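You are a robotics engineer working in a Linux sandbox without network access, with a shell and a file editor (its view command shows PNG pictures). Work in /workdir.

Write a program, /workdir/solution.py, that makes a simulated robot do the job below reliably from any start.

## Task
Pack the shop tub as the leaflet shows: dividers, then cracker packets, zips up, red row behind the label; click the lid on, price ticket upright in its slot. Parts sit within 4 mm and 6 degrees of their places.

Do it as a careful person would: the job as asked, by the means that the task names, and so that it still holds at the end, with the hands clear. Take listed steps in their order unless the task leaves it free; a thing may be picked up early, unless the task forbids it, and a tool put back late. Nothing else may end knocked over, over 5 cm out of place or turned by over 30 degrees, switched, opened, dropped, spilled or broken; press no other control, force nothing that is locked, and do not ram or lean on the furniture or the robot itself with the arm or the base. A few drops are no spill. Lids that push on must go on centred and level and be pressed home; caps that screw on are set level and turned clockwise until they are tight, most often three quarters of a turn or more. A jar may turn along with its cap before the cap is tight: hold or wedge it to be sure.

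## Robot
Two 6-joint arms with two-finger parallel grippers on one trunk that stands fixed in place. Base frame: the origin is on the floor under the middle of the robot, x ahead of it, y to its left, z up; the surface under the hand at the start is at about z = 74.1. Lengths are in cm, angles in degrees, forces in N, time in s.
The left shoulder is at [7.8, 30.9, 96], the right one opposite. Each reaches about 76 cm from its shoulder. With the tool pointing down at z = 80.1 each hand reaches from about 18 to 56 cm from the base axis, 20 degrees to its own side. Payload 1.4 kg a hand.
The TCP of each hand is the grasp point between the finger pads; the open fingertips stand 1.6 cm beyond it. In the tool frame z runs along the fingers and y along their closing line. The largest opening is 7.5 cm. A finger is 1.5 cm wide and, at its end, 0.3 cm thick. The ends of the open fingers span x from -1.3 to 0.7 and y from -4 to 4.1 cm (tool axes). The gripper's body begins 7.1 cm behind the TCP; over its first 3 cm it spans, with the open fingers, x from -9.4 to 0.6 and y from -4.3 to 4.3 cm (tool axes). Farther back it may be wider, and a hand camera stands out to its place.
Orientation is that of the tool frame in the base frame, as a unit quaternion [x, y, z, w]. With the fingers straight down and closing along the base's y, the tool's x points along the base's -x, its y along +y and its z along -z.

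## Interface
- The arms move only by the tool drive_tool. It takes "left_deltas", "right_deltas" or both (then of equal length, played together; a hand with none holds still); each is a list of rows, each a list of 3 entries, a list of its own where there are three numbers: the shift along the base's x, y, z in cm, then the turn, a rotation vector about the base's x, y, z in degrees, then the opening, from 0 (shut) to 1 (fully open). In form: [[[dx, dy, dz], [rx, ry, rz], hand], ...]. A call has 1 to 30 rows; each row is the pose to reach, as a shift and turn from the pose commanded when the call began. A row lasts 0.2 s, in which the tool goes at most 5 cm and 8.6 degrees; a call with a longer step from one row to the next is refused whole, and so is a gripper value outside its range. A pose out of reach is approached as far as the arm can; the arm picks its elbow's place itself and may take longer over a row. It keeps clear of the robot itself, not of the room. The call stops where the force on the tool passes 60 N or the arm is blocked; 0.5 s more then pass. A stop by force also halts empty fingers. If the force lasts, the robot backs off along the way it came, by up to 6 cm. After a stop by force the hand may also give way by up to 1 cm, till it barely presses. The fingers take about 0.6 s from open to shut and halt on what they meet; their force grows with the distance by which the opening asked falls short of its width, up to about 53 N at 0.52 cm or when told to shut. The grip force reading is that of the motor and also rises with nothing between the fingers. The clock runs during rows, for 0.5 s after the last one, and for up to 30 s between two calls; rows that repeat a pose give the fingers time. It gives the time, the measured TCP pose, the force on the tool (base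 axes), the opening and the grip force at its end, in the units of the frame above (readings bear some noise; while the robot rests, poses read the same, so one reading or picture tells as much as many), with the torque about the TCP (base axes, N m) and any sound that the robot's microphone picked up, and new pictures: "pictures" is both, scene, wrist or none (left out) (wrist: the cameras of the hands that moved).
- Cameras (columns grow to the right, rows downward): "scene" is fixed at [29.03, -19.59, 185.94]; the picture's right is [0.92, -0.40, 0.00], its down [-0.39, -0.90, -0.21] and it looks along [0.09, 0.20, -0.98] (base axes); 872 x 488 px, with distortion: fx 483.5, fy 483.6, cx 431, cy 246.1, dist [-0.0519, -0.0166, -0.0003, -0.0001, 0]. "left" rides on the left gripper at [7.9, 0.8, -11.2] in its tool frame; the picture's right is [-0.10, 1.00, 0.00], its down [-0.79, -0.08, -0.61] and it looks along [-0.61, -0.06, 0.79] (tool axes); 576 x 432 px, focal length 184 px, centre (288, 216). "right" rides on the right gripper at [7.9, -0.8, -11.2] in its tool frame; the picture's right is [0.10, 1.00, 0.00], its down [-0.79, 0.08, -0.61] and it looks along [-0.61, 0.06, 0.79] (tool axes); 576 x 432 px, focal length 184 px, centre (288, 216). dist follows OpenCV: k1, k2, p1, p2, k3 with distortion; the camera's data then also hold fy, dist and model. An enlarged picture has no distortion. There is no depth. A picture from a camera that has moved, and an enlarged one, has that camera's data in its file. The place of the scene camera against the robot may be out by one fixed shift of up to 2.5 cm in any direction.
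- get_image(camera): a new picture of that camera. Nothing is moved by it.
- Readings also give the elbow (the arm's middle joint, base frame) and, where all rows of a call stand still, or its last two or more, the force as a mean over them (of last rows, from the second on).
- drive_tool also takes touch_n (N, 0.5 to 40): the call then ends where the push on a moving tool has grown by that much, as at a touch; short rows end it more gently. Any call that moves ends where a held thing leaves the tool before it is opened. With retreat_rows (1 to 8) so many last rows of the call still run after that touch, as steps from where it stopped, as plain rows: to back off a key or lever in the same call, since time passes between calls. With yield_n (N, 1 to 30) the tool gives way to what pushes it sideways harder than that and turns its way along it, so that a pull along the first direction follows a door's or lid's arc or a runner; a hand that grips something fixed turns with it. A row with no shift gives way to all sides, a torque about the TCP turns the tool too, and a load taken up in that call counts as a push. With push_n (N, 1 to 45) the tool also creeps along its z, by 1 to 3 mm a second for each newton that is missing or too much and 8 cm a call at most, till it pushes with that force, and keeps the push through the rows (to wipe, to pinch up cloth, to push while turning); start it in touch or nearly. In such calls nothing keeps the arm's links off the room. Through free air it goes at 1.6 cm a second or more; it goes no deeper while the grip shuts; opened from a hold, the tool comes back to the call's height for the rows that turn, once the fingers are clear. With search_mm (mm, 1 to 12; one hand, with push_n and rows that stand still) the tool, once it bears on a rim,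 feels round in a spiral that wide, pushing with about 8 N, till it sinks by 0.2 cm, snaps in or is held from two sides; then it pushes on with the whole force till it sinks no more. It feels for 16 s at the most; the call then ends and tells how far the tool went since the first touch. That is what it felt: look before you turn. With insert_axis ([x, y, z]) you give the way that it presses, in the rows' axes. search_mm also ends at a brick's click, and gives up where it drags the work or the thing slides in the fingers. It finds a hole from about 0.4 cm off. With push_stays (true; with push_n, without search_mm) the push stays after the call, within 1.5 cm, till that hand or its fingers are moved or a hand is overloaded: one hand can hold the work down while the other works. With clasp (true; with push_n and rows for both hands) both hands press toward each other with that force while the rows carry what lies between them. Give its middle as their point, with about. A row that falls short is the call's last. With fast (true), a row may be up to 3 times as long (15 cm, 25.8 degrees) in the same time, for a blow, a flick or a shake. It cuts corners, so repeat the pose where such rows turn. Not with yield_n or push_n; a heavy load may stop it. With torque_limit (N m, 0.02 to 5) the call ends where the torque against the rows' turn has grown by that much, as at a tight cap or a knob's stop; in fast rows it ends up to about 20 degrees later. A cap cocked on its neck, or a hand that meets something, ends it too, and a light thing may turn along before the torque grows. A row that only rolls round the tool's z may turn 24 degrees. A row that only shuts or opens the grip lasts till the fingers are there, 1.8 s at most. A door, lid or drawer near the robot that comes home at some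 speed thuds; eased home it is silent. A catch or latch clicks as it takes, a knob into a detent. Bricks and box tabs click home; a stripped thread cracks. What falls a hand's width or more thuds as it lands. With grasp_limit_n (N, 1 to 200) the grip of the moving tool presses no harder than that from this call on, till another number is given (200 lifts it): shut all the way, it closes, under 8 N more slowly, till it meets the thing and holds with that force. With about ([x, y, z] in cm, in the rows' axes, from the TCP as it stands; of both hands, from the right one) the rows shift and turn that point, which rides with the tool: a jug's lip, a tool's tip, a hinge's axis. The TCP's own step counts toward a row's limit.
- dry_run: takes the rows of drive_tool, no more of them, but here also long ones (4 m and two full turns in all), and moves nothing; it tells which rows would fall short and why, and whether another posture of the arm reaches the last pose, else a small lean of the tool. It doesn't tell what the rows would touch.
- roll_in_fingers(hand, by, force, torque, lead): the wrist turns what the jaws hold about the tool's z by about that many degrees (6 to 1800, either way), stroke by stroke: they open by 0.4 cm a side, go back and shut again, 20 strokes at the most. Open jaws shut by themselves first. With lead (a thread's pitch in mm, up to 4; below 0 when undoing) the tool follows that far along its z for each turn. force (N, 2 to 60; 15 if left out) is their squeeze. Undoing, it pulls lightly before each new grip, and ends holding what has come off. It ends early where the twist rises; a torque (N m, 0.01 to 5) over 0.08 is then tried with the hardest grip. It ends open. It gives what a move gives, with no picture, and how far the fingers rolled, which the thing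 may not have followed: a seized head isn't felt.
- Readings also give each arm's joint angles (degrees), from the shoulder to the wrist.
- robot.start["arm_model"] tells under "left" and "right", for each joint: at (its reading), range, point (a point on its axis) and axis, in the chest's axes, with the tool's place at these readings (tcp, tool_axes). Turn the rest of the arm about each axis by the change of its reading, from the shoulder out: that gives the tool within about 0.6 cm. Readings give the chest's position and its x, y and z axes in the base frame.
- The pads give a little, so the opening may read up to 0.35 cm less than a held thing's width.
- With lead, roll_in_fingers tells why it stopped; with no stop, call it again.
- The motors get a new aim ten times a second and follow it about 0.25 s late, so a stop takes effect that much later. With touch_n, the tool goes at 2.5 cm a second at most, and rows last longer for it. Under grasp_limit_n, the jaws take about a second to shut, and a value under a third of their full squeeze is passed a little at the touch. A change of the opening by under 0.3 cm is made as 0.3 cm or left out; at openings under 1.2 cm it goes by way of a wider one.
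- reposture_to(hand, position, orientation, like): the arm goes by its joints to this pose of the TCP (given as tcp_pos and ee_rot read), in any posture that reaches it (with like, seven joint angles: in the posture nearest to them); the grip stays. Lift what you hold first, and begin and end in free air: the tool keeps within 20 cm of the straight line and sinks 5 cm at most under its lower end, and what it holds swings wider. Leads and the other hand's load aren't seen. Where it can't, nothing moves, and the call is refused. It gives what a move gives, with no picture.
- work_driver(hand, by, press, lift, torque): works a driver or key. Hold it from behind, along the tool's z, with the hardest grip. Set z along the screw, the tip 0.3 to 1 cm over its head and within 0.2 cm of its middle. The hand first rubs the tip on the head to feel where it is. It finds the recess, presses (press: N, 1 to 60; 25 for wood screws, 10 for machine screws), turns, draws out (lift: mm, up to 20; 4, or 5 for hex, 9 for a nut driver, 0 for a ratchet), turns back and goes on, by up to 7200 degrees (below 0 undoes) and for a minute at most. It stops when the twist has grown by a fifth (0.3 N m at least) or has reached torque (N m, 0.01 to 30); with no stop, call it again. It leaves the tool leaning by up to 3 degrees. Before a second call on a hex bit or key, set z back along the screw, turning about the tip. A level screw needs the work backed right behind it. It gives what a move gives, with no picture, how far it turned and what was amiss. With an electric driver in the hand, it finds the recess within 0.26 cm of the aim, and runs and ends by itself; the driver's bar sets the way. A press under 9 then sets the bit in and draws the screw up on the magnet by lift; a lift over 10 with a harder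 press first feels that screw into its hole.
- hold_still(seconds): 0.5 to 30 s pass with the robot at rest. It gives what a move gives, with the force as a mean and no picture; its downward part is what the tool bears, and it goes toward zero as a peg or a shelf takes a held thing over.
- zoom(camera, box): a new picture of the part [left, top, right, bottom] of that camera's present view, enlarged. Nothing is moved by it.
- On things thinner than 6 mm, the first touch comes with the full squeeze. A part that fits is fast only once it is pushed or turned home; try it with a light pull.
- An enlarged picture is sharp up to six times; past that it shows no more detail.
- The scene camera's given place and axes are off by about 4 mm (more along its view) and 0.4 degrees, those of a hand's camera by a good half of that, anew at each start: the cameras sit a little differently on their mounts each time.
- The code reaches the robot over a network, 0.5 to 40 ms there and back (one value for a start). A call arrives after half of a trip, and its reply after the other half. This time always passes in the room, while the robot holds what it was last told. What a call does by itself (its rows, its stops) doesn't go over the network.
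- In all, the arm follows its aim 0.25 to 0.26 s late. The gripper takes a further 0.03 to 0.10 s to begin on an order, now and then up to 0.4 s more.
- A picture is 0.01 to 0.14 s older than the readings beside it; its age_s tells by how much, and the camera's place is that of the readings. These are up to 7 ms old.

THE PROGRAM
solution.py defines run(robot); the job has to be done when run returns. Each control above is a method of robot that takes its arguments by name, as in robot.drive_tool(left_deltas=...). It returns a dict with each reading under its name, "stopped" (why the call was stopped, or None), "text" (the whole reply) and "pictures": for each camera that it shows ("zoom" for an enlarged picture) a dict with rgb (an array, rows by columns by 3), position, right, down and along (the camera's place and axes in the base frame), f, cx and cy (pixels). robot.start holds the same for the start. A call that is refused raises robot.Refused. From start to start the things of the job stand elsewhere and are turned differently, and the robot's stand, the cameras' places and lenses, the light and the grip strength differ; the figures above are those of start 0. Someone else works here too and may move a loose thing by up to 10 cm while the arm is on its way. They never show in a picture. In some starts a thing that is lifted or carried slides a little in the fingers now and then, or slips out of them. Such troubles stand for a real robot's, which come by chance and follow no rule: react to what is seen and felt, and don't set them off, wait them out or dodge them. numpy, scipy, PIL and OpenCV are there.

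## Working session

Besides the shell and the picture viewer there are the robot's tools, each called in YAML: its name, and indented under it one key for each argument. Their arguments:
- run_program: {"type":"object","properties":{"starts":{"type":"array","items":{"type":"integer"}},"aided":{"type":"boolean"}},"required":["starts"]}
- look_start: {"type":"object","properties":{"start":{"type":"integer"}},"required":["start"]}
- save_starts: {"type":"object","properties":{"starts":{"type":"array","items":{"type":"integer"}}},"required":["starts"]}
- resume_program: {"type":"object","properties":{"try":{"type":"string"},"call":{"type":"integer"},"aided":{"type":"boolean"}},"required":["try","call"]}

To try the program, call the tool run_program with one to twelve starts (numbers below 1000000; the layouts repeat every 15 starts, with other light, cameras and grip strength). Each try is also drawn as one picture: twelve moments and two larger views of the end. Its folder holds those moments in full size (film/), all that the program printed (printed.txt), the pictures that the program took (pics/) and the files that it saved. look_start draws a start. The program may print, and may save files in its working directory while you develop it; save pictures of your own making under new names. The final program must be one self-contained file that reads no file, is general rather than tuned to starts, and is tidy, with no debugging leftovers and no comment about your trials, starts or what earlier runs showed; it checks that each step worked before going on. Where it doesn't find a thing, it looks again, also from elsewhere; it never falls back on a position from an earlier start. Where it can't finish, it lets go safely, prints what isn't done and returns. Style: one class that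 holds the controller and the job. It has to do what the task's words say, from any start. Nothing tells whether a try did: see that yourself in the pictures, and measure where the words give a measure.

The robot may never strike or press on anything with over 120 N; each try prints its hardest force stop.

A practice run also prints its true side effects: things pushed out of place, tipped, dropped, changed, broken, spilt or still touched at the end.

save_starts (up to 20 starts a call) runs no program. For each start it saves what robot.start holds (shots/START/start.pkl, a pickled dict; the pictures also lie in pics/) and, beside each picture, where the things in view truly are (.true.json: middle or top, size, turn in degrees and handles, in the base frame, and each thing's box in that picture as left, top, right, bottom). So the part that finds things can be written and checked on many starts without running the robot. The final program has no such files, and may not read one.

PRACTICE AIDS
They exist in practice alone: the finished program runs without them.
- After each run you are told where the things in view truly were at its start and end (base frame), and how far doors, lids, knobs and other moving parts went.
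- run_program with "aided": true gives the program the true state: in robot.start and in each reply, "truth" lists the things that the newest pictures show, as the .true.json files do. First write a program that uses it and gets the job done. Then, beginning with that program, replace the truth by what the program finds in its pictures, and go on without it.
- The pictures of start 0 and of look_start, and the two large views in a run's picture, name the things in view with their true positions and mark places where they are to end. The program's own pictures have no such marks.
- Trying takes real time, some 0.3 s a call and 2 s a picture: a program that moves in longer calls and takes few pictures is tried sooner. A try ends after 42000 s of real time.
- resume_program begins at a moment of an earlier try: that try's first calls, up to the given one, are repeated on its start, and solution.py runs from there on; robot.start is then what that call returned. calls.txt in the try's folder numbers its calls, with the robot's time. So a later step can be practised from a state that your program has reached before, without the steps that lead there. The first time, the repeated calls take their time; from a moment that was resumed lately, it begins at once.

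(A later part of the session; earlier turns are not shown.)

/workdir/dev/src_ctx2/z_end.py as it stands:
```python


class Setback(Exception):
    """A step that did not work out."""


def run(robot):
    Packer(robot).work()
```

```bash
cd /workdir && cat src/e_job.py | head -420
```

```text
    # ------------------------------------------------------------ survey

    def prepare_job(self):
        def upright(length, width, height):
            return -length, length, -width, width, 0, height

        def plate(name, make, length, height):
            return self.new_thing(name, make(), upright(length, PLATE.half, height), enough=.5, arm=self.left,
                                  shapes=(make(), make(False)), wrinkled=False, post=SIDE_POST,
                                  bite=-.3, opening=2.1, widths=(EMPTY, .3), release=1.2, squeeze=200, rolls=9)

        def packet(shape):
            return self.new_thing('packet', shape, upright(PACKET.width, PACKET.half, PACKET.height), enough=.5,
                                  arm=self.right, shapes=(shape, shape), wrinkled=True, post=FRONT_POST,
                                  bite=1., opening=2.4, widths=(-1, .21), release=1., squeeze=12, rolls=6)

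        self.tub = self.new_thing('tub', tub_model(), upright(TUB.length, TUB.width, TUB.height), enough=.55)
        self.rack = self.new_thing('rack', rack_model(), (-RACK.length, RACK.length, -8.4, 5.9, 0, RACK.height),
                                   [(0, RACK.pitch), (1.5, 0)], enough=.45)
        self.tray = self.new_thing('tray', tray_model(), upright(10.45, 8.85, TRAY.height),
                                   [(0, TRAY.row), (TRAY.pitch, 0)], enough=.42)
        self.lid = self.new_thing('lid', lid_model(), upright(LID.length, LID.width, LID.top), arm=self.left,
                                  shapes=[lid_model()] * 2, wrinkled=False, post=SIDE_POST,
                                  bite=.1, opening=3., widths=(1., 2.1), release=2.6, squeeze=200, rolls=21)
        self.ticket = plate('ticket', ticket_model, TICKET.width, TICKET.height)
        self.shorts = [plate('short divider', short_model, PLATE.short, PLATE.height) for _ in range(2)]
        self.longs = [plate('long divider', long_model, PLATE.long, PLATE.height) for _ in range(3)]
        self.packets = [packet(packet_model()) for _ in range(12)]
        for slot, part in enumerate([self.ticket, *self.shorts, *self.longs], -3):
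            part.home = self.rack, shift(0, slot * RACK.pitch, RACK.foot)
            self.assume(part, *part.home, sigmas(.05, .3))
        for k, part in enumerate(self.packets):
            part.home = self.tray, shift((k % 3 - 1) * TRAY.pitch, (k // 3 - 1.5) * TRAY.row, TRAY.foot)
            part.settled = False
            self.assume(part, *part.home, sigmas(.1, 1.))
        for thing in (self.tub, self.rack, self.tray, self.lid):
            self.assume_standing(thing, shift(-100, 0))
            thing.origin = None
        self.site = None

    def other(self, arm):
        return self.left if arm is self.right else self.right

    def parts_of(self, stand):
        return [part for part in self.things if part.parent is stand]

    def near(self, thing, pose, length, angle):
        return (np.abs(untwist(inverse(pose) @ self.pose(thing))) < sigmas(length, angle)).all()

    def park(self, arm, post=SIDE_POST):
        """Takes a hand out of the other's way, to where its camera overlooks the packing place."""
        x, y, z, yaw, pitch = post
        pose = shift(x, y * arm.side, z) @ tool(yaw * arm.side, pitch)
        if np.linalg.norm(self.pose(arm)[:3, 3] - pose[:3, 3]) > 3:
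            self.travel(arm, pose, None if self.carried(arm) else 1.2)

    def discover(self, arm, thing, middle, extent, yaws=np.arange(-145, -34, 6.)):
        """Finds a thing somewhere round middle, from one lookout after another."""
        for aside, yaw, pitch, distance in ((0, 0, 20, 42), (8, 20, 25, 38), (-8, -20, 25, 38), (0, 0, 40, 42)):
            point = np.array([middle[0] - 3, middle[1] + aside, ORIGIN[2]])
            poses = (self.vantage(arm, point, self.bearing(arm, point) / 2 + yaw, pitch + more, 0, distance + more / 2)
                     for more in range(0, 31, 5))
            if self.lookout(arm, poses) and self.find(arm, thing, middle, extent, yaws):
                return
        raise Setback('the %s was not found' % thing.name)

    def overlook(self, arm, pose, yaw, pitch, roll, distance):
        """Takes a camera over a place, from the side that yaw gives, leaning as the reach asks."""
        point = apply(pose, (0, -1, 3))
        bearing = self.bearing(arm, point)
        poses = (self.vantage(arm, point, bearing + yaw, pitch + more * np.cos(yaw * DEG),
                              roll - more * np.sin(yaw * DEG), distance + more / 4) for more in range(0, 31, 5))
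        return self.lookout(arm, poses)

    def calibrate(self, arm, thing):
        """Looks at a thing from several sides, which brings out the arm's hidden errors."""
        for side in ((0, 25, 0, 30), (60, 10, -15, 27), (0, 15, 15, 28), (-65, 10, 20, 28), (-20, 35, -15, 36)):
            if self.overlook(arm, self.pose(thing), *side):
                self.locate(arm, thing)

    def sample_tints(self, view):
        """How much redder and bluer each packet's filled shoulder is than its empty top, times a weight, and that."""
        u, w = np.mgrid[-1.6:1.65:.1, 5.5:8.15:.1].reshape(2, -1)
        picture, samples = np.log(cv2.GaussianBlur(view.rgb, (0, 0), 1.2) + 5), np.zeros((12, 3))
        tints = picture[..., ::2] - picture[..., 1:2]
        for sample, packet in zip(samples, self.packets):
            pose = inverse(self.eye(view.arm)) @ self.pose(packet)
            eye = inverse(pose)[:3, 3] - (0, 0, 6.5)
            points = apply(pose, np.c_[u, np.sign(eye[1]) * np.minimum((8.3 - w) / 2.4, .9), w])
            spots = project(view, points)
            clear = ((spots > 2) & (spots < np.array(picture.shape[1::-1]) - 3)).all(1)
            self.cover(view, packet)
            for cover, blocks in view.covers:
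                clear &= ~hidden(apply(inverse(cover), points), inverse(cover)[:3, 3], blocks + (-.2, .2))
            shoulder, top = (tints[tuple(spots[clear & zone].round().astype(int).T[::-1])]
                             for zone in (w < 6.95, w > 7.45))
            if min(len(shoulder), len(top)) > 30:
                facing = max(abs(eye[1]) / np.linalg.norm(eye) - .15, 0)
                sample[:] = np.r_[shoulder.mean(0) - top.mean(0), 1] * facing * len(shoulder) / len(u)
        return samples

    def sort_packets(self):
        """Tells the packets' colours, three of each, from as many looks as it takes to set them clearly apart."""
        arm, tray, looks, clarity = self.right, self.tray, [], 0
        for yaw, pitch, distance in ((0, 25, 34), (-20, 15, 32), (20, 35, 36), (25, 15, 30), (-25, 30, 34)):
            facing = heading(self.pose(tray)) + 90 - self.bearing(arm, self.pose(tray)[:3, 3])
            if clarity < 1 and self.overlook(arm, self.pose(tray), facing + yaw, pitch, 0, distance):
                self.locate(arm, tray)
                shoulders = [apply(self.pose(packet), (0, 0, 7)) for packet in self.packets]
                looks.append(self.sample_tints(self.photograph(arm, shoulders, 3.)))
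            if len(looks) < 3:
                continue
            red, blue, weight = np.sum(looks, axis=0).T
            depth, hue = (np.hypot(red, blue) + 1e-9) / (weight + 1e-6), np.arctan2(-blue, red) / DEG
            white, rest = np.split(np.argsort(depth), [3])
            rest = rest[np.argsort(hue[rest])]
            for k, colour in zip([*rest, *white], np.repeat(COLOURS, 3)):
                self.packets[k].name = colour + ' packet'
            clarity = min(*np.diff(hue[rest])[2::3] / (7, 30), np.log(depth[rest].min() / depth[white].max()) / .4,
                          weight.min() / .05)
        if clarity < .3:
            raise Setback('the packets\' colours could not be told')

    def survey(self):
        for arm in self.arms:
            self.park(arm)
        self.discover(self.right, self.tray, (50, -27), (14, 22))
        self.calibrate(self.right, self.tray)
        self.sort_packets()
        self.park(self.right)
        self.discover(self.left, self.rack, (50, 32), (16, 24))
        self.calibrate(self.left, self.rack)
        self.discover(self.left, self.lid, (70, 35), (17, 21))
        self.discover(self.left, self.tub, (55, 0), (12, 20))
        self.seek(self.right, self.tub)

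    def seek(self, arm, thing):
        """Searches for a thing round its last known place, first without moving."""
        pose = self.pose(thing)
        around = pose[:2, 3], (12, 12), heading(pose) + SWING
        if not self.find(arm, thing, *around):
            self.park(self.other(arm))
            self.discover(arm, thing, *around)

    def locate(self, arm, thing, *beside):
        """Looks at a standing thing again, and at those beside; searches for it if it is no longer where it was."""
        view = self.photograph(arm, self.extent(thing, *beside))
        if not self.track(view, thing):
            return self.seek(arm, thing)
        for other in beside:
            self.track(view, other)

    # ------------------------------------------------------------ shifting things on the table

    def approach(self, arm, stand, choose, rise, opening):
        """Hovers over the grasp that choose() gives in the frame of stand, until a look confirms it."""
        for _ in range(5):
            grasp = choose()
            if grasp is None:
                raise OutOfReach('the %s is out of reach' % stand.name)
            before = self.pose(stand) @ grasp
            self.travel(arm, self.above(arm, before, rise), opening)
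            hover = self.pose(arm)
            self.locate(arm, stand)
            moved = untwist(inverse(before) @ self.pose(stand) @ grasp) / sigmas(1, 6)
            stayed = np.linalg.norm(self.pose(arm)[:3, 3] - hover[:3, 3]) < 1.5
            if np.linalg.norm(moved) < 1 and stayed and self.reaches(arm, self.pose(stand) @ grasp):
                return grasp
        raise Setback('the %s does not stay in its place' % stand.name)

    def descend(self, arm, target, touch=12):
        """Comes down on a pose from straight above; returns by how much it was stopped short."""
        over = shift(z=2.5) @ target
        self.glide(arm, over if self.reaches(arm, over) else self.above(arm, target, 2.5))
        for _ in range(3):
            self.glide(arm, target, touch_n=touch)
            short = self.pose(arm)[2, 3] - target[2, 3]
            if short > -.15 and (short < .3 or arm.force[2] > 4):
                break
        return short

    def berth(self, stand, *poses):
        """How far a stand would stay from the other things on its way through the poses."""
        points = box_points(stand.hull)
        way = [blend(a, b, part) for a, b in zip(poses, poses[1:]) for part in np.linspace(.15, 1, 7)] or poses
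        return self.room(np.vstack([apply(pose, points) for pose in way]), stand, *self.parts_of(stand)).min()

    def detours(self, stand, goal):
        """Poses by way of which a stand may slide to goal, those that keep clear of the other things first."""
        start = self.pose(stand)
        ahead, aside = (goal - start)[:2, 3]
        poses = [blend(start, goal, .5), shift(y=aside) @ start, shift(ahead) @ start]
        poses += [shift(x, y) @ blend(start, goal, part) for part in (0, .5) for x in (-3, -7) for y in (0, -3, 3)]
        return sorted(poses, key=lambda pose: -min(self.berth(stand, start, pose, goal), 1.5))

    def first_grip(self, arm, stand, grasps, opening, *poses):
        """The first grasp that the arm reaches with the stand at each pose, clear of the other things."""
        probes, own = self.probes(arm, opening), self.parts_of(stand) if stand is self.tub else []
        for grasp in grasps:
            if (all(self.reaches(arm, pose @ grasp, shift(z=1.5) @ pose @ grasp) for pose in poses)
                    and self.headroom(apply(poses[0] @ grasp, probes), stand, *own) > .15):
                return grasp
        return None

    def slide(self, arm, stand, goal, grasps, opening):
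        """Takes a stand by a wall and slides it to goal, round whatever is in the way."""
        self.park(self.other(arm))
        grasp = self.approach(arm, stand, lambda: self.first_grip(arm, stand, grasps, opening, self.pose(stand), goal),
                              max(12 - grasps[0][2, 3], 5), opening)
        start = self.pose(stand)
        stand.origin = start if stand.origin is None else stand.origin
        if all(self.descend(arm, start @ grasp @ shift(y=aside)) > .5 for aside in (0, .3, -.3, .6, -.6)):
            self.lift(arm, 3, 7)
            return
        detour = next((pose for pose in self.detours(stand, goal) if self.reaches(arm, pose @ grasp)), start)
        self.set_grip(arm, 0, grasp_limit_n=30)
        with suppress(Setback):
            self.glide(arm, *(shift(z=.3) @ pose @ grasp for pose in (start, detour, goal)), goal @ grasp, pace=1.)
        self.set_grip(arm, opening)
        self.assume_standing(stand, self.pose(arm) @ inverse(grasp), 1., 6.)
        self.lift(arm, 3, 9)
        self.locate(arm, stand)

    def slide_tub(self, goal):
        """Slides the tub by an end wall or by its lid's ridge, with the hand that stands more upright there."""
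        tub, options = self.tub, []
        aside, depth = (-.5, -.3) if any(part.wrinkled for part in self.parts_of(tub)) else (0, .7)
        for arm in self.arms:
            grasps = [shift(-arm.side * (TUB.length - .1), v, TUB.height - depth) @ tool(90, pitch)
                      for pitch in range(15, 51, 5) for v in (aside, aside - TUB.row)]
            if self.lid.parent is tub:
                grasps = [shift(z=LID.seat + LID.top) @ tool(flip, pitch) for pitch in (15, 30) for flip in (0, 180)]
            grasp = self.first_grip(arm, tub, grasps, 2.6, shift(1.) @ self.pose(tub), goal)
            if grasp is not None and not self.carried(arm):
                options.append((grasp[2, 2], arm, grasps))
        if not options:
            raise OutOfReach('the tub is out of reach')
        _, arm, grasps = min(options, key=lambda option: option[0])
        self.slide(arm, tub, goal, grasps, 2.6)
        self.locate(self.other(arm), tub)

    def fetch_tub(self):
        """Brings the tub to a place where both hands reach all of it."""
        if self.site is None:
            self.site = max((on_table(x, y) @ turn(W, -90) for x in (37, 35.5, 34) for y in (-1, 1, -3)),
                            key=lambda pose: min(self.berth(self.tub, pose), 3.5))
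        for _ in range(4):
            if self.near(self.tub, self.site, 1.5, 7):
                return
            with suppress(OutOfReach):
                self.slide_tub(self.site)
        raise Setback('the tub could not be brought to the packing place')

    def slide_tray(self, goal):
        """Slides the tray by the front wall of an empty pocket."""
        pockets = [packet.home[1] for packet in self.packets if packet.parent is not self.tray]
        grasps = [pocket @ shift(u, -1.38, TRAY.height - TRAY.foot - .2) @ tool(flip, pitch)
                  for pocket in pockets for flip, u in ((180, 1.5), (0, -1.5), (0, 0)) for pitch in (15, 25)]
        self.slide(self.right, self.tray, goal, grasps, 1.8)

    def bring_tray(self, packet):
        """Slides the tray as little as it takes to have all its packets within reach, or at least this one."""
        tray, start = self.tray, self.pose(self.tray)
        moves = sorted(product(range(-14, 1, 2), range(-10, 5, 2), (0, -12, 12)),
                       key=lambda move: np.linalg.norm(np.multiply(move, (1, 1.5, .4))))
        goals = [shift(x, y) @ start @ turn(W, angle) for x, y, angle in moves[1:]]
        for wanted, spare in ((self.parts_of(tray), 2.), ([packet], 1.)):
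            for goal in goals:
                if (self.berth(tray, goal) > 1.5 and self.berth(tray, start, self.detours(tray, goal)[0], goal) > 1
                        and all(self.least_roll(part, shift(spare) @ goal @ part.base) <= part.rolls
                                for part in wanted[::-1])):
                    return self.slide_tray(goal)
        raise Setback('the %s cannot be brought within reach' % packet.name)

    def slide_rack(self, goal):
        """Slides the rack by a pair of bars from which the divider is gone."""
        grasps = [shift(0, v, RACK.height - .55) @ tool(flip, pitch, out * roll) @ shift(z=-1.4)
                  for roll, v, pitch in product((0, 5, 10, 15), (2 * RACK.pitch, 0), (15, 25))
                  for flip, out in ((0, 1), (180, -1))]
        self.slide(self.left, self.rack, goal, grasps, 2.1)

    def drag(self, arm, spot, way):
        """Presses the fingertip down from a spot and draws it along; returns the shift that it made."""
        self.glide(arm, spot @ shift(z=-1.5), spot, pace=.8, grasp_limit_n=200)
        self.press(arm, 3)
        start = self.pose(arm)
        self.glide(arm, shift(*way) @ start, pace=.6, wait=1, push_n=3, insert_axis=[0, 0, -1])
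        end = self.pose(arm)
        self.glide(arm, end @ shift(z=-1), pace=.6)
        walled_in = self.room(end[None, :3, 3])[0] < -1
        self.lift(arm, *(10, 11) if walled_in else (2, 7))
        return shift(*(end - start)[:2, 3])

    def drag_lid(self, way, spots, opening, tilts):
        """Draws the lid over the table, with the lower fingertip pressed down from one of the spots."""
        arm, lid = self.left, self.lid
        grasps = [shift(*spot) @ tool(flip, pitch, out * tilt) @ shift(0, -out * opening / 2, -TIP) for tilt in tilts
                  for spot in spots for pitch in (15, 25, 5, 35) for flip, out in ((0, 1), (180, -1))]

        def choose():
            return self.first_grip(arm, lid, grasps, opening, self.pose(lid), shift(*way) @ self.pose(lid))

        grasp = self.approach(arm, lid, choose, 4., opening)
        self.assume_standing(lid, self.drag(arm, self.pose(lid) @ grasp, way) @ self.pose(lid), 1.2, 7.)
        self.locate(arm, lid)

    def bring_lid(self):
        """Draws the lid in until its ridge can be taken, and the rack too where that is in the way."""
        lid, arm = self.lid, self.left
        behind_ridge = 10, [(0, 1.5, LID.top + .5)], 0., range(10, 46, 5)
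        in_slot = 6, [(u, .35, LID.top + .5) for u in (0, -2, 2)], 1.55, (54, 58, 62)
        hooks = behind_ridge, in_slot, (6, [(0, -4.5, LID.height + .7)], 0., (45, 50, 55, 60))
        for _ in range(10):
            pose = self.pose(lid)
            inward = -self.outward(arm, pose)
            ways = np.arange(0, 26.)
            rolls = [self.least_roll(lid, shift(*way * inward) @ pose) for way in ways]
            free = next((way - 1 for way in ways[1:] if self.berth(lid, shift(*way * inward) @ pose) < 1.2), ways[-1])
            enough, easy = (next((way for way, roll in zip(ways, rolls) if roll <= most), ways[-1])
                            for most in (lid.rolls - 3, 6))
            if rolls[0] <= 9 or (rolls[0] <= lid.rolls and free < 3):
                return
            if free < enough:
                self.slide_rack(shift(*min(easy - free + 1, 12) * inward) @ self.pose(self.rack))
                continue
            for most, *hook in hooks:
                with suppress(OutOfReach):
                    self.drag_lid(min(easy, free, most) * inward, *hook)
                    break
        raise Setback('the lid could not be drawn within reach')

    # ------------------------------------------------------------ taking and setting parts

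    def grasps(self, part, pose):
        """The reachable grasps on the top of a part at this pose, those with the least roll first."""
        arm, top = part.arm, shift(z=part.hull[2, 1] + part.bite)
        for roll in range(0, part.rolls + 1, 3):
            for flip in (0, 180)[::arm.side]:
                outward = np.sign((pose @ tool(flip))[:3, 1] @ self.outward(arm, pose))
                for pitch in (15, 20, 25, 10):
                    grasp = top @ tool(flip, pitch, outward * roll)
                    if (self.reaches(arm, pose @ grasp, shift(z=2) @ pose @ grasp)
                            and self.raised(arm, pose @ grasp, 7) is not None):
                        yield roll, grasp, top @ tool(flip, pitch)

    def least_roll(self, part, pose):
        return next(self.grasps(part, pose), (90,))[0]

    def facing(self, arm, pose, grasp):
        """The way round, of the two that look alike, in which an arm can hold a part at a pose."""
        return next((half for half in (np.eye(4), turn(W, 180)) if self.reaches(arm, pose @ half @ grasp)), None)

    def seize(self, arm, part, grasp, squeeze, widths):
        """Shuts the fingers on a part; opens them again unless they halt within the widths."""
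        opening = arm.width
        try:
            self.set_grip(arm, 0, grasp_limit_n=squeeze)
        except Slipped:  # drawn out of the other hand
            self.set_grip(arm, 0)
        if not widths[0] < arm.width < widths[1]:
            self.set_grip(arm, opening)
            return False
        part.grasp, part.settled = grasp, False
        self.assume(part, arm, inverse(grasp), np.zeros(6))
        self.loosen(part, sigmas((.3, .05, .25), (4, 4, 1) if part.fallen else (.7, 1.2, .7)), grasp)
        return True

    def take(self, part, hover):
        """Takes a standing part by its top, in a way that lets the arm bring it to hover in the tub's frame."""
        arm, stand = part.arm, part.parent or part

        def choose():
            for _, grasp, held in self.grasps(part, self.pose(part)):
                if self.facing(arm, shift(.7) @ self.pose(self.tub) @ hover, held) is not None:
                    part.grasp = held
                    return inverse(self.pose(stand)) @ self.pose(part) @ grasp
            return None

        self.park(self.other(arm), part.post)
        for _ in range(2):
            grasp = self.approach(arm, stand, choose, 5., 1.5 if stand is self.tub else part.opening)
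            part.source = self.pose(part)
            taken = (self.descend(arm, self.pose(stand) @ grasp) < .45
                     and self.seize(arm, part, part.grasp, part.squeeze, part.widths))
            self.lift(arm, *(10, 11) if stand is self.tub else (3, 7))
            if taken:
                return
        raise (Setback if stand is part else Slipped)('the %s could not be taken' % part.name)

    def miss(self, part, goal):
        """How far a part is from goal in the tub's frame: at its foot, or at its middle once it is let go."""
        middle = shift(z=part.hull[2, 1] / 2 * (not self.is_arm(part.parent)))
        return np.abs(untwist(inverse(self.pose(self.tub) @ goal @ middle) @ self.pose(part) @ middle))

    def inspect(self, arm, part):
        """Looks at the tub and at a part that the arm is setting into it; counts the cameras that see each."""
        seen = Record(tub=0, part=0)
        for eye in (self.other(arm), arm):
            view = self.photograph(eye, self.extent(self.tub, part), 1.)
            seen.tub += self.track(view, self.tub)
            if not part.wrinkled or self.height(self.pose(part)) > TUB.height - 1:
                seen.part += self.track(view, part)
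        return seen

    def sight(self, arm, part):
        """Finds a held part over the tub. A zip is too thin to be felt, so a packet has to be seen."""
        for needed in (1, 2, 2):
            seen = self.inspect(arm, part)
            if seen.part >= needed:
                return seen
            self.loosen(part, sigmas(.6, 4), part.grasp)
        if part.wrinkled:
            self.assume(part, None, inverse(on_table()) @ part.source, np.zeros(6))
            raise Slipped('the %s has not come with the hand' % part.name)
        return seen

    def bring(self, part, goal, **options):
        return self.glide(part.parent, self.pose(self.tub) @ goal @ inverse(self.in_hand(part)), **options)
```

```bash
cd /workdir && sed -n 420,945p src/e_job.py; cat src/z_end.py
```

```text
    def carry(self, part, hover):
        """Carries a held part to hover in the tub's frame; returns the way round that it faces."""
        arm, tub = part.parent, self.tub
        for _ in range(4):
            self.park(self.other(arm), part.post)
            before, grasp = self.pose(tub), inverse(self.in_hand(part))
            half = self.facing(arm, before @ hover, grasp)
            if half is None:
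                self.site = NEAR_SITE
            else:
                self.travel(arm, before @ hover @ half @ grasp)
            self.locate(self.other(arm), tub, part)
            if half is not None and np.linalg.norm((self.pose(tub) - before)[:2, 3]) < 1.5:
                return half
            self.fetch_tub()
        raise Setback('the %s could not be brought over the tub' % part.name)

    def lower(self, part, place, stages, slack):
        """Lowers a held part, setting it right at each stage; tells whether it got to its place."""
        handedness = turn(W, 180 * (part.grasp[0, 0] < 0))
        for halt in stages:
            goal = place @ handedness @ halt.offset @ handedness
            for _ in range(4):
                self.bring(part, goal, touch_n=8)
                seen = (self.sight if halt is stages[0] else self.inspect)(part.parent, part)
                miss = self.miss(part, goal)
                if miss[2] > .7 or not seen.tub:
                    return False
                if (miss < halt.tolerance).all():
                    break
        self.bring(part, place, touch_n=8, pace=.4)
        return (self.miss(part, place) < slack).all()

    def let_go(self, part, place):
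        arm = part.parent
        self.relax(arm)
        self.set_grip(arm, part.release)
        self.assume(part, self.tub, place, sigmas((.15, .1, .3), (1.5, 2, 1)))
        self.lift(arm, 5, 8)
        self.inspect(arm, part)

    def insert(self, part, place, stages, slack, fasten=lambda arm: True):
        """Sets a part into its place in the tub's frame; where it is stopped, it tries a little aside."""
        hover = shift(z=.5) @ place @ stages[0].offset
        for _ in range(8):
            try:
                if part.fallen and self.recover(part, place, shift(.7) @ NEAR_SITE @ hover, slack):
                    return
                if not self.is_arm(part.parent):
                    self.take(part, hover)
                goal = place @ self.carry(part, hover)
                aside = turn(W, 137.5 * part.stops)[:3, 0] * np.sqrt(part.stops / 3) * stages[1].tolerance[:3]
                if self.lower(part, goal @ shift(*aside), stages, slack) and fasten(part.parent):
                    self.let_go(part, goal)
                    if (self.miss(part, goal) < slack).all():
                        return
                else:
                    self.relax(part.parent)
                    self.bring(part, goal @ stages[0].offset)
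                    self.jolt(part)
                    part.stops, part.post = part.stops + 1, FRONT_POST if part.post == SIDE_POST else SIDE_POST
            except Slipped:
                self.lose(part)
        raise Setback('the %s does not go into its place' % part.name)

    # ------------------------------------------------------------ parts that have fallen

    def lose(self, part):
        part.fallen, part.shape, part.source = True, part.shapes[1], self.pose(part)
        self.assume_standing(part, shift(-100, 0))

    def laid_flat(self, part, pose):
        middle, level = part.hull.mean(1), turn(W, heading(pose)) @ turn(U, 90 * np.sign(pose[2, 1]))
        return on_table(*apply(pose, middle)[:2]) @ shift(z=part.hull[1, 1]) @ level @ shift(*-middle)

    def assume_fallen(self, part, pose):
        part.source, sigma = pose, sigmas(.12, 1.2)
        if self.lies_flat(part, pose):
            part.source, sigma = self.laid_flat(part, pose), sigmas((.15, .05, .15), (.4, 1.5, .4))
        self.assume(part, None, inverse(on_table()) @ part.source, sigma)

    def look_round(self, arm, part, middle, extent, distance):
        """Pairs of pictures of a place from all sides, each with its camera's pose and what may hide the part."""
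        place, views = shift(middle[0], middle[1] + 1, middle[2] - 3), []
        corners = middle + box_points([(-extent, extent), (-extent, extent), (-3, 3)])
        corners = corners[np.hypot(*(corners - middle).T[:2]) < 1.1 * extent]

        def look(aside):
            self.glide(arm, shift(*-aside * self.outward(arm, self.pose(arm))) @ self.pose(arm), pace=1.2)
            view = self.photograph(arm, corners)
            for stand in (self.tray, self.rack, self.tub):
                self.track(view, stand)
            self.cover(view, part)
            view.eye = self.eye(arm)
            return view

        self.park(self.other(arm), FAR_POST)
        for yaw, pitch, roll in ((65, 10, -20), (20, -12, 0), (0, 22, 0), (-75, 0, 12)):
            if self.overlook(arm, place, yaw, pitch, roll, distance):
                with suppress(Setback):
                    views += [look(0), look(3.5)]
        return views

    def hunt(self, part):
        """Searches for a part round where it was last known, then farther off; a closer look settles each find."""
        last = apply(part.source, part.hull.mean(1))
        places = [(np.r_[last[:2] + aside, ORIGIN[2] + 3], 15)
                  for aside in ((0, 0), (12, 0), (-6, 14), (-6, -14), (14, 20), (14, -20))]
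        for middle, wide in (places[0], (last - 2 * W, 6), *places[1:]):
            enough = .55
            for extent, distance in ((wide, 34), (8.5, 27)):
                self.assume_standing(part, shift(-100, 0))
                arm = part.arm if abs(middle[1]) < 10 else self.left if middle[1] > 0 else self.right
                found = self.make_out(self.look_round(arm, part, middle, extent, distance), part, middle, extent)
                middle = apply(found.pose, part.hull.mean(1))
                if found.merit < enough:
                    break
                enough = .8 if found.merit < 1 else .68
            else:
                self.assume_fallen(part, found.pose)
                return self.park(arm, FAR_POST)
        raise Setback('the %s has fallen and was not found' % part.name)

    def top_holds(self, part):
        """The ways to take a fallen part by its top. A lying packet's zip is first raised on the lower finger."""
        _, half, height = part.hull[:, 1]
        top, openings = shift(z=height + part.bite), (part.opening - .4, part.widths[1] + .8)
        squeeze, widths = (GENTLE, (-1, 2 * half)) if part.wrinkled else (part.squeeze, part.widths)
        for pitch, flip in product((15, 25, 5, -8), (0, 180)):
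            hold = partial(Record, held=top @ tool(flip, pitch), squeeze=squeeze, widths=widths, top=True, flat=False)
            cost = abs(pitch - 15) / 60
            for narrow, roll in product((0, 1), (0, -10, 10, -20, 20)):
                yield hold(grasp=top @ tool(flip, pitch, roll), opening=openings[narrow], prise=[],
                           cost=cost + narrow / 2 + abs(roll) / 25)
            for side, (roll, more) in product((-1, 1), ((35, .9), (45, 2.6)) * part.wrinkled):
                edge, hinge = shift(z=height) @ turn(U, side * roll), shift(0, side * half, .7)
                grasp = edge @ shift(0, -.5 * side, part.bite) @ tool(flip, pitch)
                arc = [hinge @ turn(U, side * angle) @ inverse(hinge) @ edge for angle in np.linspace(0, roll - 16, 4)]
                prise = [shift(*(step - edge)[:3, 3] - .8 * side * edge[:3, 1]) @ grasp for step in arc]
                yield hold(grasp=grasp, opening=2., prise=prise, cost=cost + more)

    def side_holds(self, part):
        """The ways to take a fallen part by its faces at another side than its top, or by two sides."""
        length, half, height = part.hull[:, 1]
        hold = partial(Record, top=False, prise=[])
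        spots = [(u, w, np.sign(u) * 90) for u in (-length, length) for w in (.27 * height, .5 * height)]
        spots += [(u, 0, 180) for u in ((0, 1.5 - length, length - 1.5) if length > 4 else (0,))]
        for (u, w, angle), flip, pitch in product(spots, (0, 180), range(-45, 46, 15)):
            grasp = shift(u, 0, w) @ turn(V, angle) @ shift(z=-.3) @ tool(flip, pitch)
            yield hold(grasp=grasp, held=grasp, opening=half + 1.8, widths=(max(half - .1, EMPTY), 2 * half + .4),
                       squeeze=GENTLE if part.wrinkled else part.squeeze, flat=False,
                       cost=1 + part.wrinkled + abs(pitch) / 90)
        if length > 4:
            yaw, width, spots = 0, height, [(u, 0, height / 2) for u in (-4.4, 4.4)]
        else:
            yaw, width, spots = 90, 2 * length, [(0, 0, height * share) for share in (.42, .25, .58)]
        leans = (range(-30, 46, 15), (0, -12, 12)) if part.wrinkled else ((-15, 0, 15), (0,))
        for spot, side, flip, pitch, roll in product(spots, (-90, 90), (0, 180), *leans):
            dip = 0 if part.wrinkled else max(np.sin(pitch * DEG) * TIP_CORNERS)
            face = shift(*spot) @ turn(U, side) @ turn(W, yaw) @ shift(z=dip - .65 * half)
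            grasp = face @ tool(flip, pitch, roll) @ shift(z=-TIP)
            yield hold(grasp=grasp, held=grasp, opening=width + 1., widths=(width - 1.2, width + .6),
                       squeeze=20 if length > 4 else 3 - part.wrinkled, flat=not part.wrinkled,
                       cost=1.2 + part.wrinkled + abs(pitch) / 60 + abs(roll) / 30 + abs(spot[2] - spots[0][2]) / 2)

    def risk(self, part, target, opening):
        """How much a hand at target and its wrist would crowd what is round them, or shut on another thing."""
        points = np.vstack([hand_points(opening, .5), box_points(((-11, 2), (-5, 5), (-26, -12)), 1.5)])
        points = apply(target @ shift(z=-.6), points)
        room = np.minimum(self.room(points, part, exact=True), points[:, 2] - ORIGIN[2])
        jaws = TIP_CORNERS, (-.4 * opening, .4 * opening), (0, TIP + (.2 if opening < 3 else -.5))
        pinched = opening > 0 and (self.room(apply(target, box_points(jaws, .2)), part, exact=True) < 0).any()
        return np.maximum(.3 - room, 0).sum() + 30 * pinched

    def safest(self, part, pose, holds, suits):
        """The hold that is least risky, counting it as a risk if it does not suit: the risk, the arm, the hold."""
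        best = np.inf, np.inf, None, None
        for hold, arm in product(sorted(holds, key=lambda hold: hold.cost), self.arms):
            target = pose @ hold.grasp
            if (hold.cost < best[0] and target[2, 2] < -.5 and self.reaches(arm, target, target @ shift(z=-4))
                    and self.reaches(arm, shift(*self.outward(arm, pose) + 2 * W) @ target)
                    and self.reaches(arm, *(pose @ step for step in hold.prise))):
                risk = self.risk(part, target, hold.opening)
                if hold.cost + risk < best[0] and not suits(arm, hold):
                    risk += 6
                if hold.cost + risk < best[0] and not self.meets_body(arm, target):
                    best = hold.cost + risk, risk, arm, hold
        return best[1:]

    def make_room(self, part):
        """Slides a stand away from a part that has fallen on the table beside it; tells whether there was one."""
        points = apply(self.pose(part), box_points(part.hull, 1.))
        feet = points[points[:, 2] < ORIGIN[2] + .6]

        def gap(stand, pose, spots):
            local = apply(inverse(pose), spots)[:, :2]
            return np.maximum(stand.hull[:2, 0] - local, local - stand.hull[:2, 1]).max(1).min(initial=4.)

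        ways = sorted(product(range(-6, 5, 2), range(-6, 7, 2)), key=np.linalg.norm)
        for stand, slide in ((self.tub, self.slide_tub), (self.tray, self.slide_tray), (self.rack, self.slide_rack)):
            start = self.pose(stand)
            goals = [shift(*way) @ start for way in ways]
            goal = max(goals, key=lambda goal: gap(stand, goal, points) - 9 * (self.berth(stand, goal) < 1))
            if len(feet) and gap(stand, start, feet) > -1 and gap(stand, goal, points) > gap(stand, start, points) + 1:
                with suppress(OutOfReach):
                    slide(goal)
                    return True
        return False

    def nudge(self, part):
        """Draws a fallen part by a fingertip to where it is easier to take; tells whether there is such a place."""
        pose, way = self.pose(part), ZERO
        points, middle = apply(pose, box_points(part.hull, 1.)), apply(pose, part.hull.mean(1))

        def cramp(way):
            far = min(np.hypot(*(middle + way - arm.chain.points[0])[:2]) for arm in self.arms) - 45
            room = self.room(points + way + 3 * W, part, exact=True)
            return np.square(np.maximum(3 - room, 0)).mean() + max(far, 0) / 10

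        def suits(arm, tip):
            ends = [shift(*share * way) @ pose @ tip.grasp for share in (.5, 1)]
            return self.reaches(arm, *ends) and all(self.risk(part, end, 0) < 1.5 for end in ends)

        for _ in range(14):
            way = min((way + (x, y, 0) for x, y in product((0, -.5, .5), repeat=2)), key=cramp)
        if np.linalg.norm(way) < .9:
            return False
        back = -way / np.linalg.norm(way)
        spots = (apply(pose, np.unique(box_points(part.hull * [[1], [0], [1]], 2.), axis=0)) + middle) / 2
        spots = [(spot + (part.hull[1, 1] + .6) * W, 1 + np.linalg.norm(spot - middle + back) / 2) for spot in spots]
        if points[:, 2].min() < ORIGIN[2] + .6:
            behind = middle + (((points - middle) @ back).max() + 1.5) * back
            spots.append((np.r_[behind[:2], ORIGIN[2] + 1], 0))
        tips = [Record(grasp=inverse(pose) @ shift(*spot) @ tool(yaw, pitch) @ shift(z=-TIP), opening=0., prise=[],
                       cost=cost + pitch / 100 + tool(yaw)[:3, 0] @ back / 4)
                for spot, cost in spots for yaw in range(-120, 121, 30) for pitch in (5, 30, 45)]
        risk, arm, tip = self.safest(part, pose, tips, suits)
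        if risk < 1.5:
            self.close_in(arm, part, tip)
            part.source = self.drag(arm, self.pose(part) @ tip.grasp, way) @ pose
        return risk < 1.5

    def tip_out(self, part):
        """Tips the tub, low over the packing place, so that a divider that lies on its floor slides out."""
        arm, tub = self.left, self.tub
        for plate in self.parts_of(tub):
            self.take(plate, plate.base)
            self.set_down(arm, lambda pose: pose[0, 3] < 40 and abs(pose[1, 3]) > 15)
            self.hunt(plate)
        self.lose(part)
        self.slide_tub(tub.origin)
        grasp = self.approach(arm, tub, lambda: shift(.1 - TUB.length, 1.5, TUB.height - .7) @ tool(90, 70), 5., 2.6)
        start = self.pose(tub)
        points = np.vstack([box_points(tub.hull), apply(grasp, hand_points(0))])
        ways = [[on_table(x, y) @ shift(z=z) @ turn(W, yaw) @ turn(U, -tilt) @ shift(z=-TUB.height / 2)
                 for x, z, yaw, tilt in ((38, 17, -90, 50), (33, 13, -65, 90), (31, 12, -35, 137))]
< truncated lines 258-261 >
...source = start
        if self.descend(arm, start @ grasp) < .5:
            self.set_grip(arm, 0, grasp_limit_n=40)
            with suppress(Setback):
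                self.glide(arm, *way, *[way[-1]] * 5, pace=1.6)
                part.source = self.site
                self.glide(arm, *way[::-1], pace=1.6)
            self.descend(arm, start @ grasp, 8)
            self.set_grip(arm, 2.6)
            self.assume_standing(tub, start, 1., 6.)
        self.lift(arm, 3, 9)
        self.locate(arm, tub)

    def close_in(self, arm, part, hold):
        """Brings a hand to just short of its hold on a fallen part, looking on the way."""
        self.travel(arm, self.above(arm, self.pose(part) @ hold.grasp @ shift(z=-4), 7), hold.opening)
        for back in (4, 2):
            view = self.photograph(arm, self.extent(part), 5.)
            for thing in (self.tray, self.rack, self.tub, part):
                self.track(view, thing)
            self.glide(arm, self.pose(part) @ hold.grasp @ shift(z=-back), touch_n=10)

    def pick_up(self, arm, part, hold):
        """Takes a fallen part. A packet is only squeezed once the fingers have felt that they hold its thin zip."""
        self.close_in(arm, part, hold)
        self.track(self.photograph(arm, self.extent(part)), part)
        pose = self.pose(part)
        self.glide(arm, pose @ hold.grasp @ shift(z=-1.2), pose @ hold.grasp, touch_n=8, pace=.4)
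        if hold.flat and abs(pose[2, 1]) > .99:
            self.press(arm, 4, 16)
        if (inverse(pose @ hold.grasp) @ self.pose(arm))[2, 3] > -.6:
            self.glide(arm, *(pose @ step for step in hold.prise), pace=.4)
            if self.seize(arm, part, hold.held, hold.squeeze, hold.widths) and self.by_top(part):
                self.set_grip(arm, 0, grasp_limit_n=part.squeeze)
        if self.lid.parent is self.tub:  # out from under the lid's rim
            tub = self.pose(self.tub)
            outside = np.sign(np.trunc(apply(inverse(tub) @ pose, part.hull.mean(1)) / self.tub.hull[:, 1]))
            with suppress(Setback):
                self.glide(arm, shift(*tub[:3, :3] @ outside + W) @ self.pose(arm), touch_n=8, pace=.6)
        self.lift(arm, 10, 11)
        self.park(arm)

    def by_top(self, part):
        return np.isclose(part.grasp[2, 3], part.hull[2, 1] + part.bite) and part.parent.width < part.widths[1]

    def meeting(self, part, giver, held, openings, hover):
        """Where the other hand best takes a held part by its top: the joints' margin, the part's pose, the grasp."""
        taker, options = self.other(giver), [(-1, None, None)]
        holding = apply(held, np.vstack([hand_points(opening) for opening in openings]))
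        taking = hand_points(part.opening)
        needed = np.where(taking[:, 2] > -2, .4, 1.9) + .3 * len(openings)
        top = shift(z=part.hull[2, 1] + part.bite)
        grasps = [top @ tool(flip, pitch) for pitch in (15, 25, 5) for flip in (0, 180)]
        grasps = [grasp for grasp in grasps if (cdist(holding, apply(grasp, taking)) > needed).all()
                  and self.facing(taker, hover, grasp) is not None]

        def ease(arm, pose):
            if apply(pose, (-4.4, 0, -20))[1] * arm.side < 7 or pose[2, 2] > .2:
                return -1
            sets = [self.joints_for(arm, pose @ shift(z=-back)) for back in (0, 8)]
            return min(-1 if joints is None else np.abs(arm.limits.T - joints).min() for joints in sets)

        for quaternion in np.random.default_rng(0).normal(size=(1500 * bool(grasps), 4)):
            pose = frame(from_quaternion(quaternion), (44, 0, ORIGIN[2] + 23)) @ shift(*-part.hull.mean(1))
            giving = ease(giver, pose @ held)
            options += [(min(giving, ease(taker, pose @ grasp)), pose, grasp) for grasp in grasps if giving > 0]
        return max(options, key=lambda option: option[0])

    def home_in(self, arm, part, grasp):
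        """Brings a hand onto a part in the other one, by its own camera alone; tells whether it saw the part."""
        self.travel(arm, self.pose(part) @ grasp @ shift(z=-8), part.opening)
        self.loosen(part, sigmas(.4, 2), shift(*part.hull.mean(1)))
        away, seen = -np.sign(apply(inverse(self.pose(arm)) @ self.pose(part.parent), -10 * W)[1]), 0
        for aside, back in ((10, 8), (5, 7), (0, 5), (0, 2.5)):
            target = self.pose(part) @ grasp @ shift(0, away * aside, -back)
            if self.reaches(arm, target):
                self.glide(arm, target, pace=1.)
                seen += self.track(self.photograph(arm, self.extent(part), 2.), part)
        if seen > 1:
            self.glide(arm, *(self.pose(part) @ grasp @ shift(z=-back) for back in (2, 0)), pace=.6)
        return seen > 1

    def hand_over(self, part, hover):
        """Passes a plate to the other hand, which takes it by its top; tells whether that worked."""
        giver, taker = part.parent, self.other(part.parent)
        for _ in range(5):
            _, pose, grasp = self.meeting(part, giver, inverse(self.in_hand(part)), [giver.width], hover)
            if pose is None:
                break
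            self.park(taker)
            self.travel(giver, pose @ inverse(self.in_hand(part)))
            self.track(self.photograph(giver, self.extent(part), 4.), part)
            if not self.near(part, pose, 2, 15):
                continue
            if self.home_in(taker, part, grasp) and self.seize(taker, part, grasp, part.squeeze, (EMPTY, .8)):
                self.set_grip(giver, giver.width + 1.4)
                self.glide(giver, self.pose(giver) @ shift(z=-7), pace=1.)
                return True
            self.glide(taker, self.pose(taker) @ shift(z=-7), pace=1.)
            self.jolt(part)
        return False

    def set_down(self, arm, handy=lambda pose: True):
        """Lays what a hand holds on a free spot of the table, if possible so that it lies handy there."""
        part = self.carried(arm)
        if part is None:
            return
        probes, held = self.probes(arm, arm.width + 1.5), self.in_hand(part)
        axis = np.abs(held[2, :3]).argmax()
        level = frame(Rotation.align_vectors([W], [held[:3, axis] * np.sign(held[2, axis])])[0].as_matrix())
        hand = tool(roll=0 if axis == 1 or self.by_top(part) else 35) @ level  # on its edge, it is to tip over
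        hand = shift(z=-apply(hand, probes)[:, 2].min()) @ hand
        body = apply(held, box_points(part.hull))
        targets = [on_table(x, y) @ turn(W, yaw) @ hand
                   for yaw, x, y in product(range(0, 360, 30), (32, 40, 48), range(-18, 25, 6))]
        targets = [pose for pose in targets if self.reaches(arm, pose, pose @ shift(z=-5))] or targets
        targets = [pose for pose in targets if self.room(apply(pose, probes)).min() > 1.5] or targets
        targets.sort(key=lambda pose: -min(self.room(apply(pose, body)).min(), 4) - pose[0, 3] / 20)
        target = next((pose for pose in targets if handy(self.laid_flat(part, pose @ held))), targets[0])
        self.park(self.other(arm), FAR_POST)
        self.travel(arm, self.above(arm, target, 6))
        self.descend(arm, target, 6)
        self.set_grip(arm, arm.width + 1.5)
        self.lose(part)
        self.glide(arm, target @ shift(z=-3.5), pace=.6)
        self.lift(arm, 2, 8)

    def recover(self, part, place, hover, slack):
        """Gets a fallen part into a hand that can bring it to hover; tells whether it has fallen into its place."""
        def suits(arm, hold):
            if hold.top:
                return self.facing(arm, hover, hold.held) is not None
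            if not part.wrinkled and (arm.name, id(hold)) not in passable:
                passable[arm.name, id(hold)] = self.meeting(part, arm, hold.held, hold.widths, hover)[0] > 5
            return part.wrinkled or passable[arm.name, id(hold)]

        def handy(pose):
            return all(self.safest(part, shift(*aside) @ pose, sure, suits)[0] < 1
                       for aside in product((-1.2, 1.2), repeat=2))

        holds, passable = [*self.top_holds(part), *(() if part is self.lid else self.side_holds(part))], {}
        sure = [hold for hold in holds if hold.cost < (1.5 if hold.flat else 1.2)]
        for count in range(8):
            if self.is_arm(part.parent):
                if self.by_top(part) or not part.wrinkled and self.hand_over(part, hover):
                    part.fallen, part.shape = False, part.shapes[0]
                    self.fetch_tub()
                    return False
                self.set_down(part.parent, handy)
            self.hunt(part)
            for goal in (place, place @ turn(W, 180)):
                if (self.miss(part, goal) < slack).all() and part is not self.lid:
                    part.fallen, part.shape = False, part.shapes[0]
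                    self.assume(part, self.tub, goal, sigmas(.15, 1.5))
                    return True
            risk, arm, hold = self.safest(part, self.pose(part), holds, suits)
            middle = apply(inverse(self.pose(self.tub)) @ self.pose(part), part.hull.mean(1))
            if risk + count > 1.5 and part.name == 'short divider' and (np.abs(middle) < (TUB.length, TUB.width, 4)).all():
                self.tip_out(part)
                continue
            if risk > 1.5 and count < 5 and (self.make_room(part) or (risk > 8 or count % 2) and self.nudge(part)):
                continue
            if risk < 25:
                hold.cost += .7
                self.pick_up(arm, part, hold)
        raise Setback('the %s has fallen and could not be picked up' % part.name)

    # ------------------------------------------------------------ the job

    def set_divider(self, plate, place):
        stages = [stage(TUB.height + .5, (.12, .2, .4), (2, 1.2, 1.5)),
                  stage(PLATE.height + .7, (.1, .1, .4), (2, 1, 1)), stage(.6, (.3, .25, .4), (3, 2, 2))]
        plate.place = place
        self.insert(plate, place, stages, sigmas((.35, .35, .3), (5, 2.5, 3)))
        for other in self.shorts:
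            if other.fallen:  # it was laid aside to tip the tub
                self.set_divider(other, other.place)

    def set_packet(self, colour, number, place):
        packet = [packet for packet in self.packets if packet.name.startswith(colour)][number]
        if packet.parent is self.tray and self.least_roll(packet, shift(.5) @ self.pose(packet)) > packet.rolls:
            self.bring_tray(packet)
        stages = [stage(TUB.height + .5, (.2, .2, .5), (2, 2, 3)),
                  stage(PLATE.height + .7, (.12, .25, .4), (2, 1.5, 3)), stage(.8, (.4, .4, .5), (3, 3, 4))]
        self.insert(packet, place, stages, sigmas((.4, .4, .4), (5, 5, 6)))

    def click(self, arm):
        """Presses the lid harder and harder until it is heard to snap on."""
        for force in (15, 25, 35, 45, 45):
            if 'snap' not in self.heard:
                self.press(arm, force, 12)
        self.relax(arm, 3.5)
        self.loosen(self.tub, sigmas((.8, .8, 0), (0, 0, 3)))
        return 'snap' in self.heard

    def close_lid(self):
        lid, tub = self.lid, self.tub
        if lid.parent is None and not lid.fallen:
            self.park(self.right)
            self.discover(self.left, lid, self.pose(lid)[:2, 3], (12, 12), heading(self.pose(lid)) + SWING)
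            self.bring_lid()
        self.heard = ''
        stages = [stage(2.5, (.2, .2, .5), 1.5), stage(.9, (.1, .1, .25), (.8, .6, .5))]
        self.insert(lid, shift(z=LID.seat), stages, sigmas((.7, .7, .4), (5, 5, 3)), self.click)
        self.things = [thing for thing in self.things if thing is not lid]
        tub.shape, tub.hull[2, 1] = placed(lid.shape, shift(z=LID.seat), tub.hull), LID.seat + LID.top
        self.loosen(tub, sigmas((.2, .2, .12), (.1, .1, .5)))

    def set_ticket(self):
        """Dips one corner into the slot and brings it up to the slot's end, so that the other corner fits in."""
        depth = LID.top - LID.floor
        stages = [stage(depth + 1.2, (.2, .2, .4), (2, 1.5, 1.5)),
                  stage(depth + .75, (.12, .08, .2), (2, 1.5, .8), -.3, 8),
                  stage(depth - .25, (.5, .25, .2), (3, 4, 1.5), .2, 8), stage(.4, (.3, .25, .4), 3)]
        self.insert(self.ticket, shift(z=LID.seat + LID.floor), stages, sigmas((.35, .35, .35), (5, 4, 4)))

    def put_back(self, stand, move):
        for _ in range(3):
            if stand.origin is None or self.near(stand, stand.origin, 2, 15):
                return
            move(stand.origin)
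        raise Setback('the %s is not back in its place' % stand.name)

    def steps(self):
        floor = shift(z=TUB.floor)
        yield 'finding the things', self.survey
        yield 'fetching the tub', self.fetch_tub
        for plate, u in zip(self.shorts, (TUB.groove, -TUB.groove)):
            yield 'short divider', partial(self.set_divider, plate, floor @ shift(u) @ turn(W, 90))
        for plate, v in zip(self.longs, (TUB.row, 0, -TUB.row)):
            yield 'long divider', partial(self.set_divider, plate, floor @ shift(0, v))
        for row, colour in enumerate(COLOURS):
            for number in range(3):
                place = floor @ shift((1 - number) * TUB.cell, (row - 1.5) * TUB.row)
                yield colour + ' packet', partial(self.set_packet, colour, number, place)
        yield 'tray back in its place', partial(self.put_back, self.tray, self.slide_tray)
        yield 'lid', self.close_lid
        yield 'ticket', self.set_ticket
        yield 'rack back in its place', partial(self.put_back, self.rack, self.slide_rack)
        for arm in self.arms:
            yield arm.name + ' hand clear', partial(self.park, arm)

    def attempt(self, step):
        """Does a step, afresh after a setback; returns the last setback if it never worked."""
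        for _ in range(3):
            try:
                return step()
            except (Setback, self.robot.Refused) as trouble:
                setback = trouble
        return setback

    def give_up(self):
        for arm in self.arms:
            for move in (partial(self.lift, straight=5, rise=10), self.set_down, self.park):
                with suppress(Setback, self.robot.Refused):
                    move(arm)

    def work(self):
        steps = list(self.steps())
        for count, (_, step) in enumerate(steps):
            setback = self.attempt(step)
            if setback is not None:
                self.give_up()
                print('Stopped: %s. Not done: %s.' % (setback, ', '.join(name for name, _ in steps[count:])))
                return
        print('The tub is packed, its lid is on and the ticket stands in its slot.')


class Setback(Exception):
    """A step that did not work out."""


class OutOfReach(Setback):
    """A thing stands where the hand cannot take it."""


class Slipped(Setback):
    """A thing has left the fingers."""


def run(robot):
    Packer(robot).work()
```

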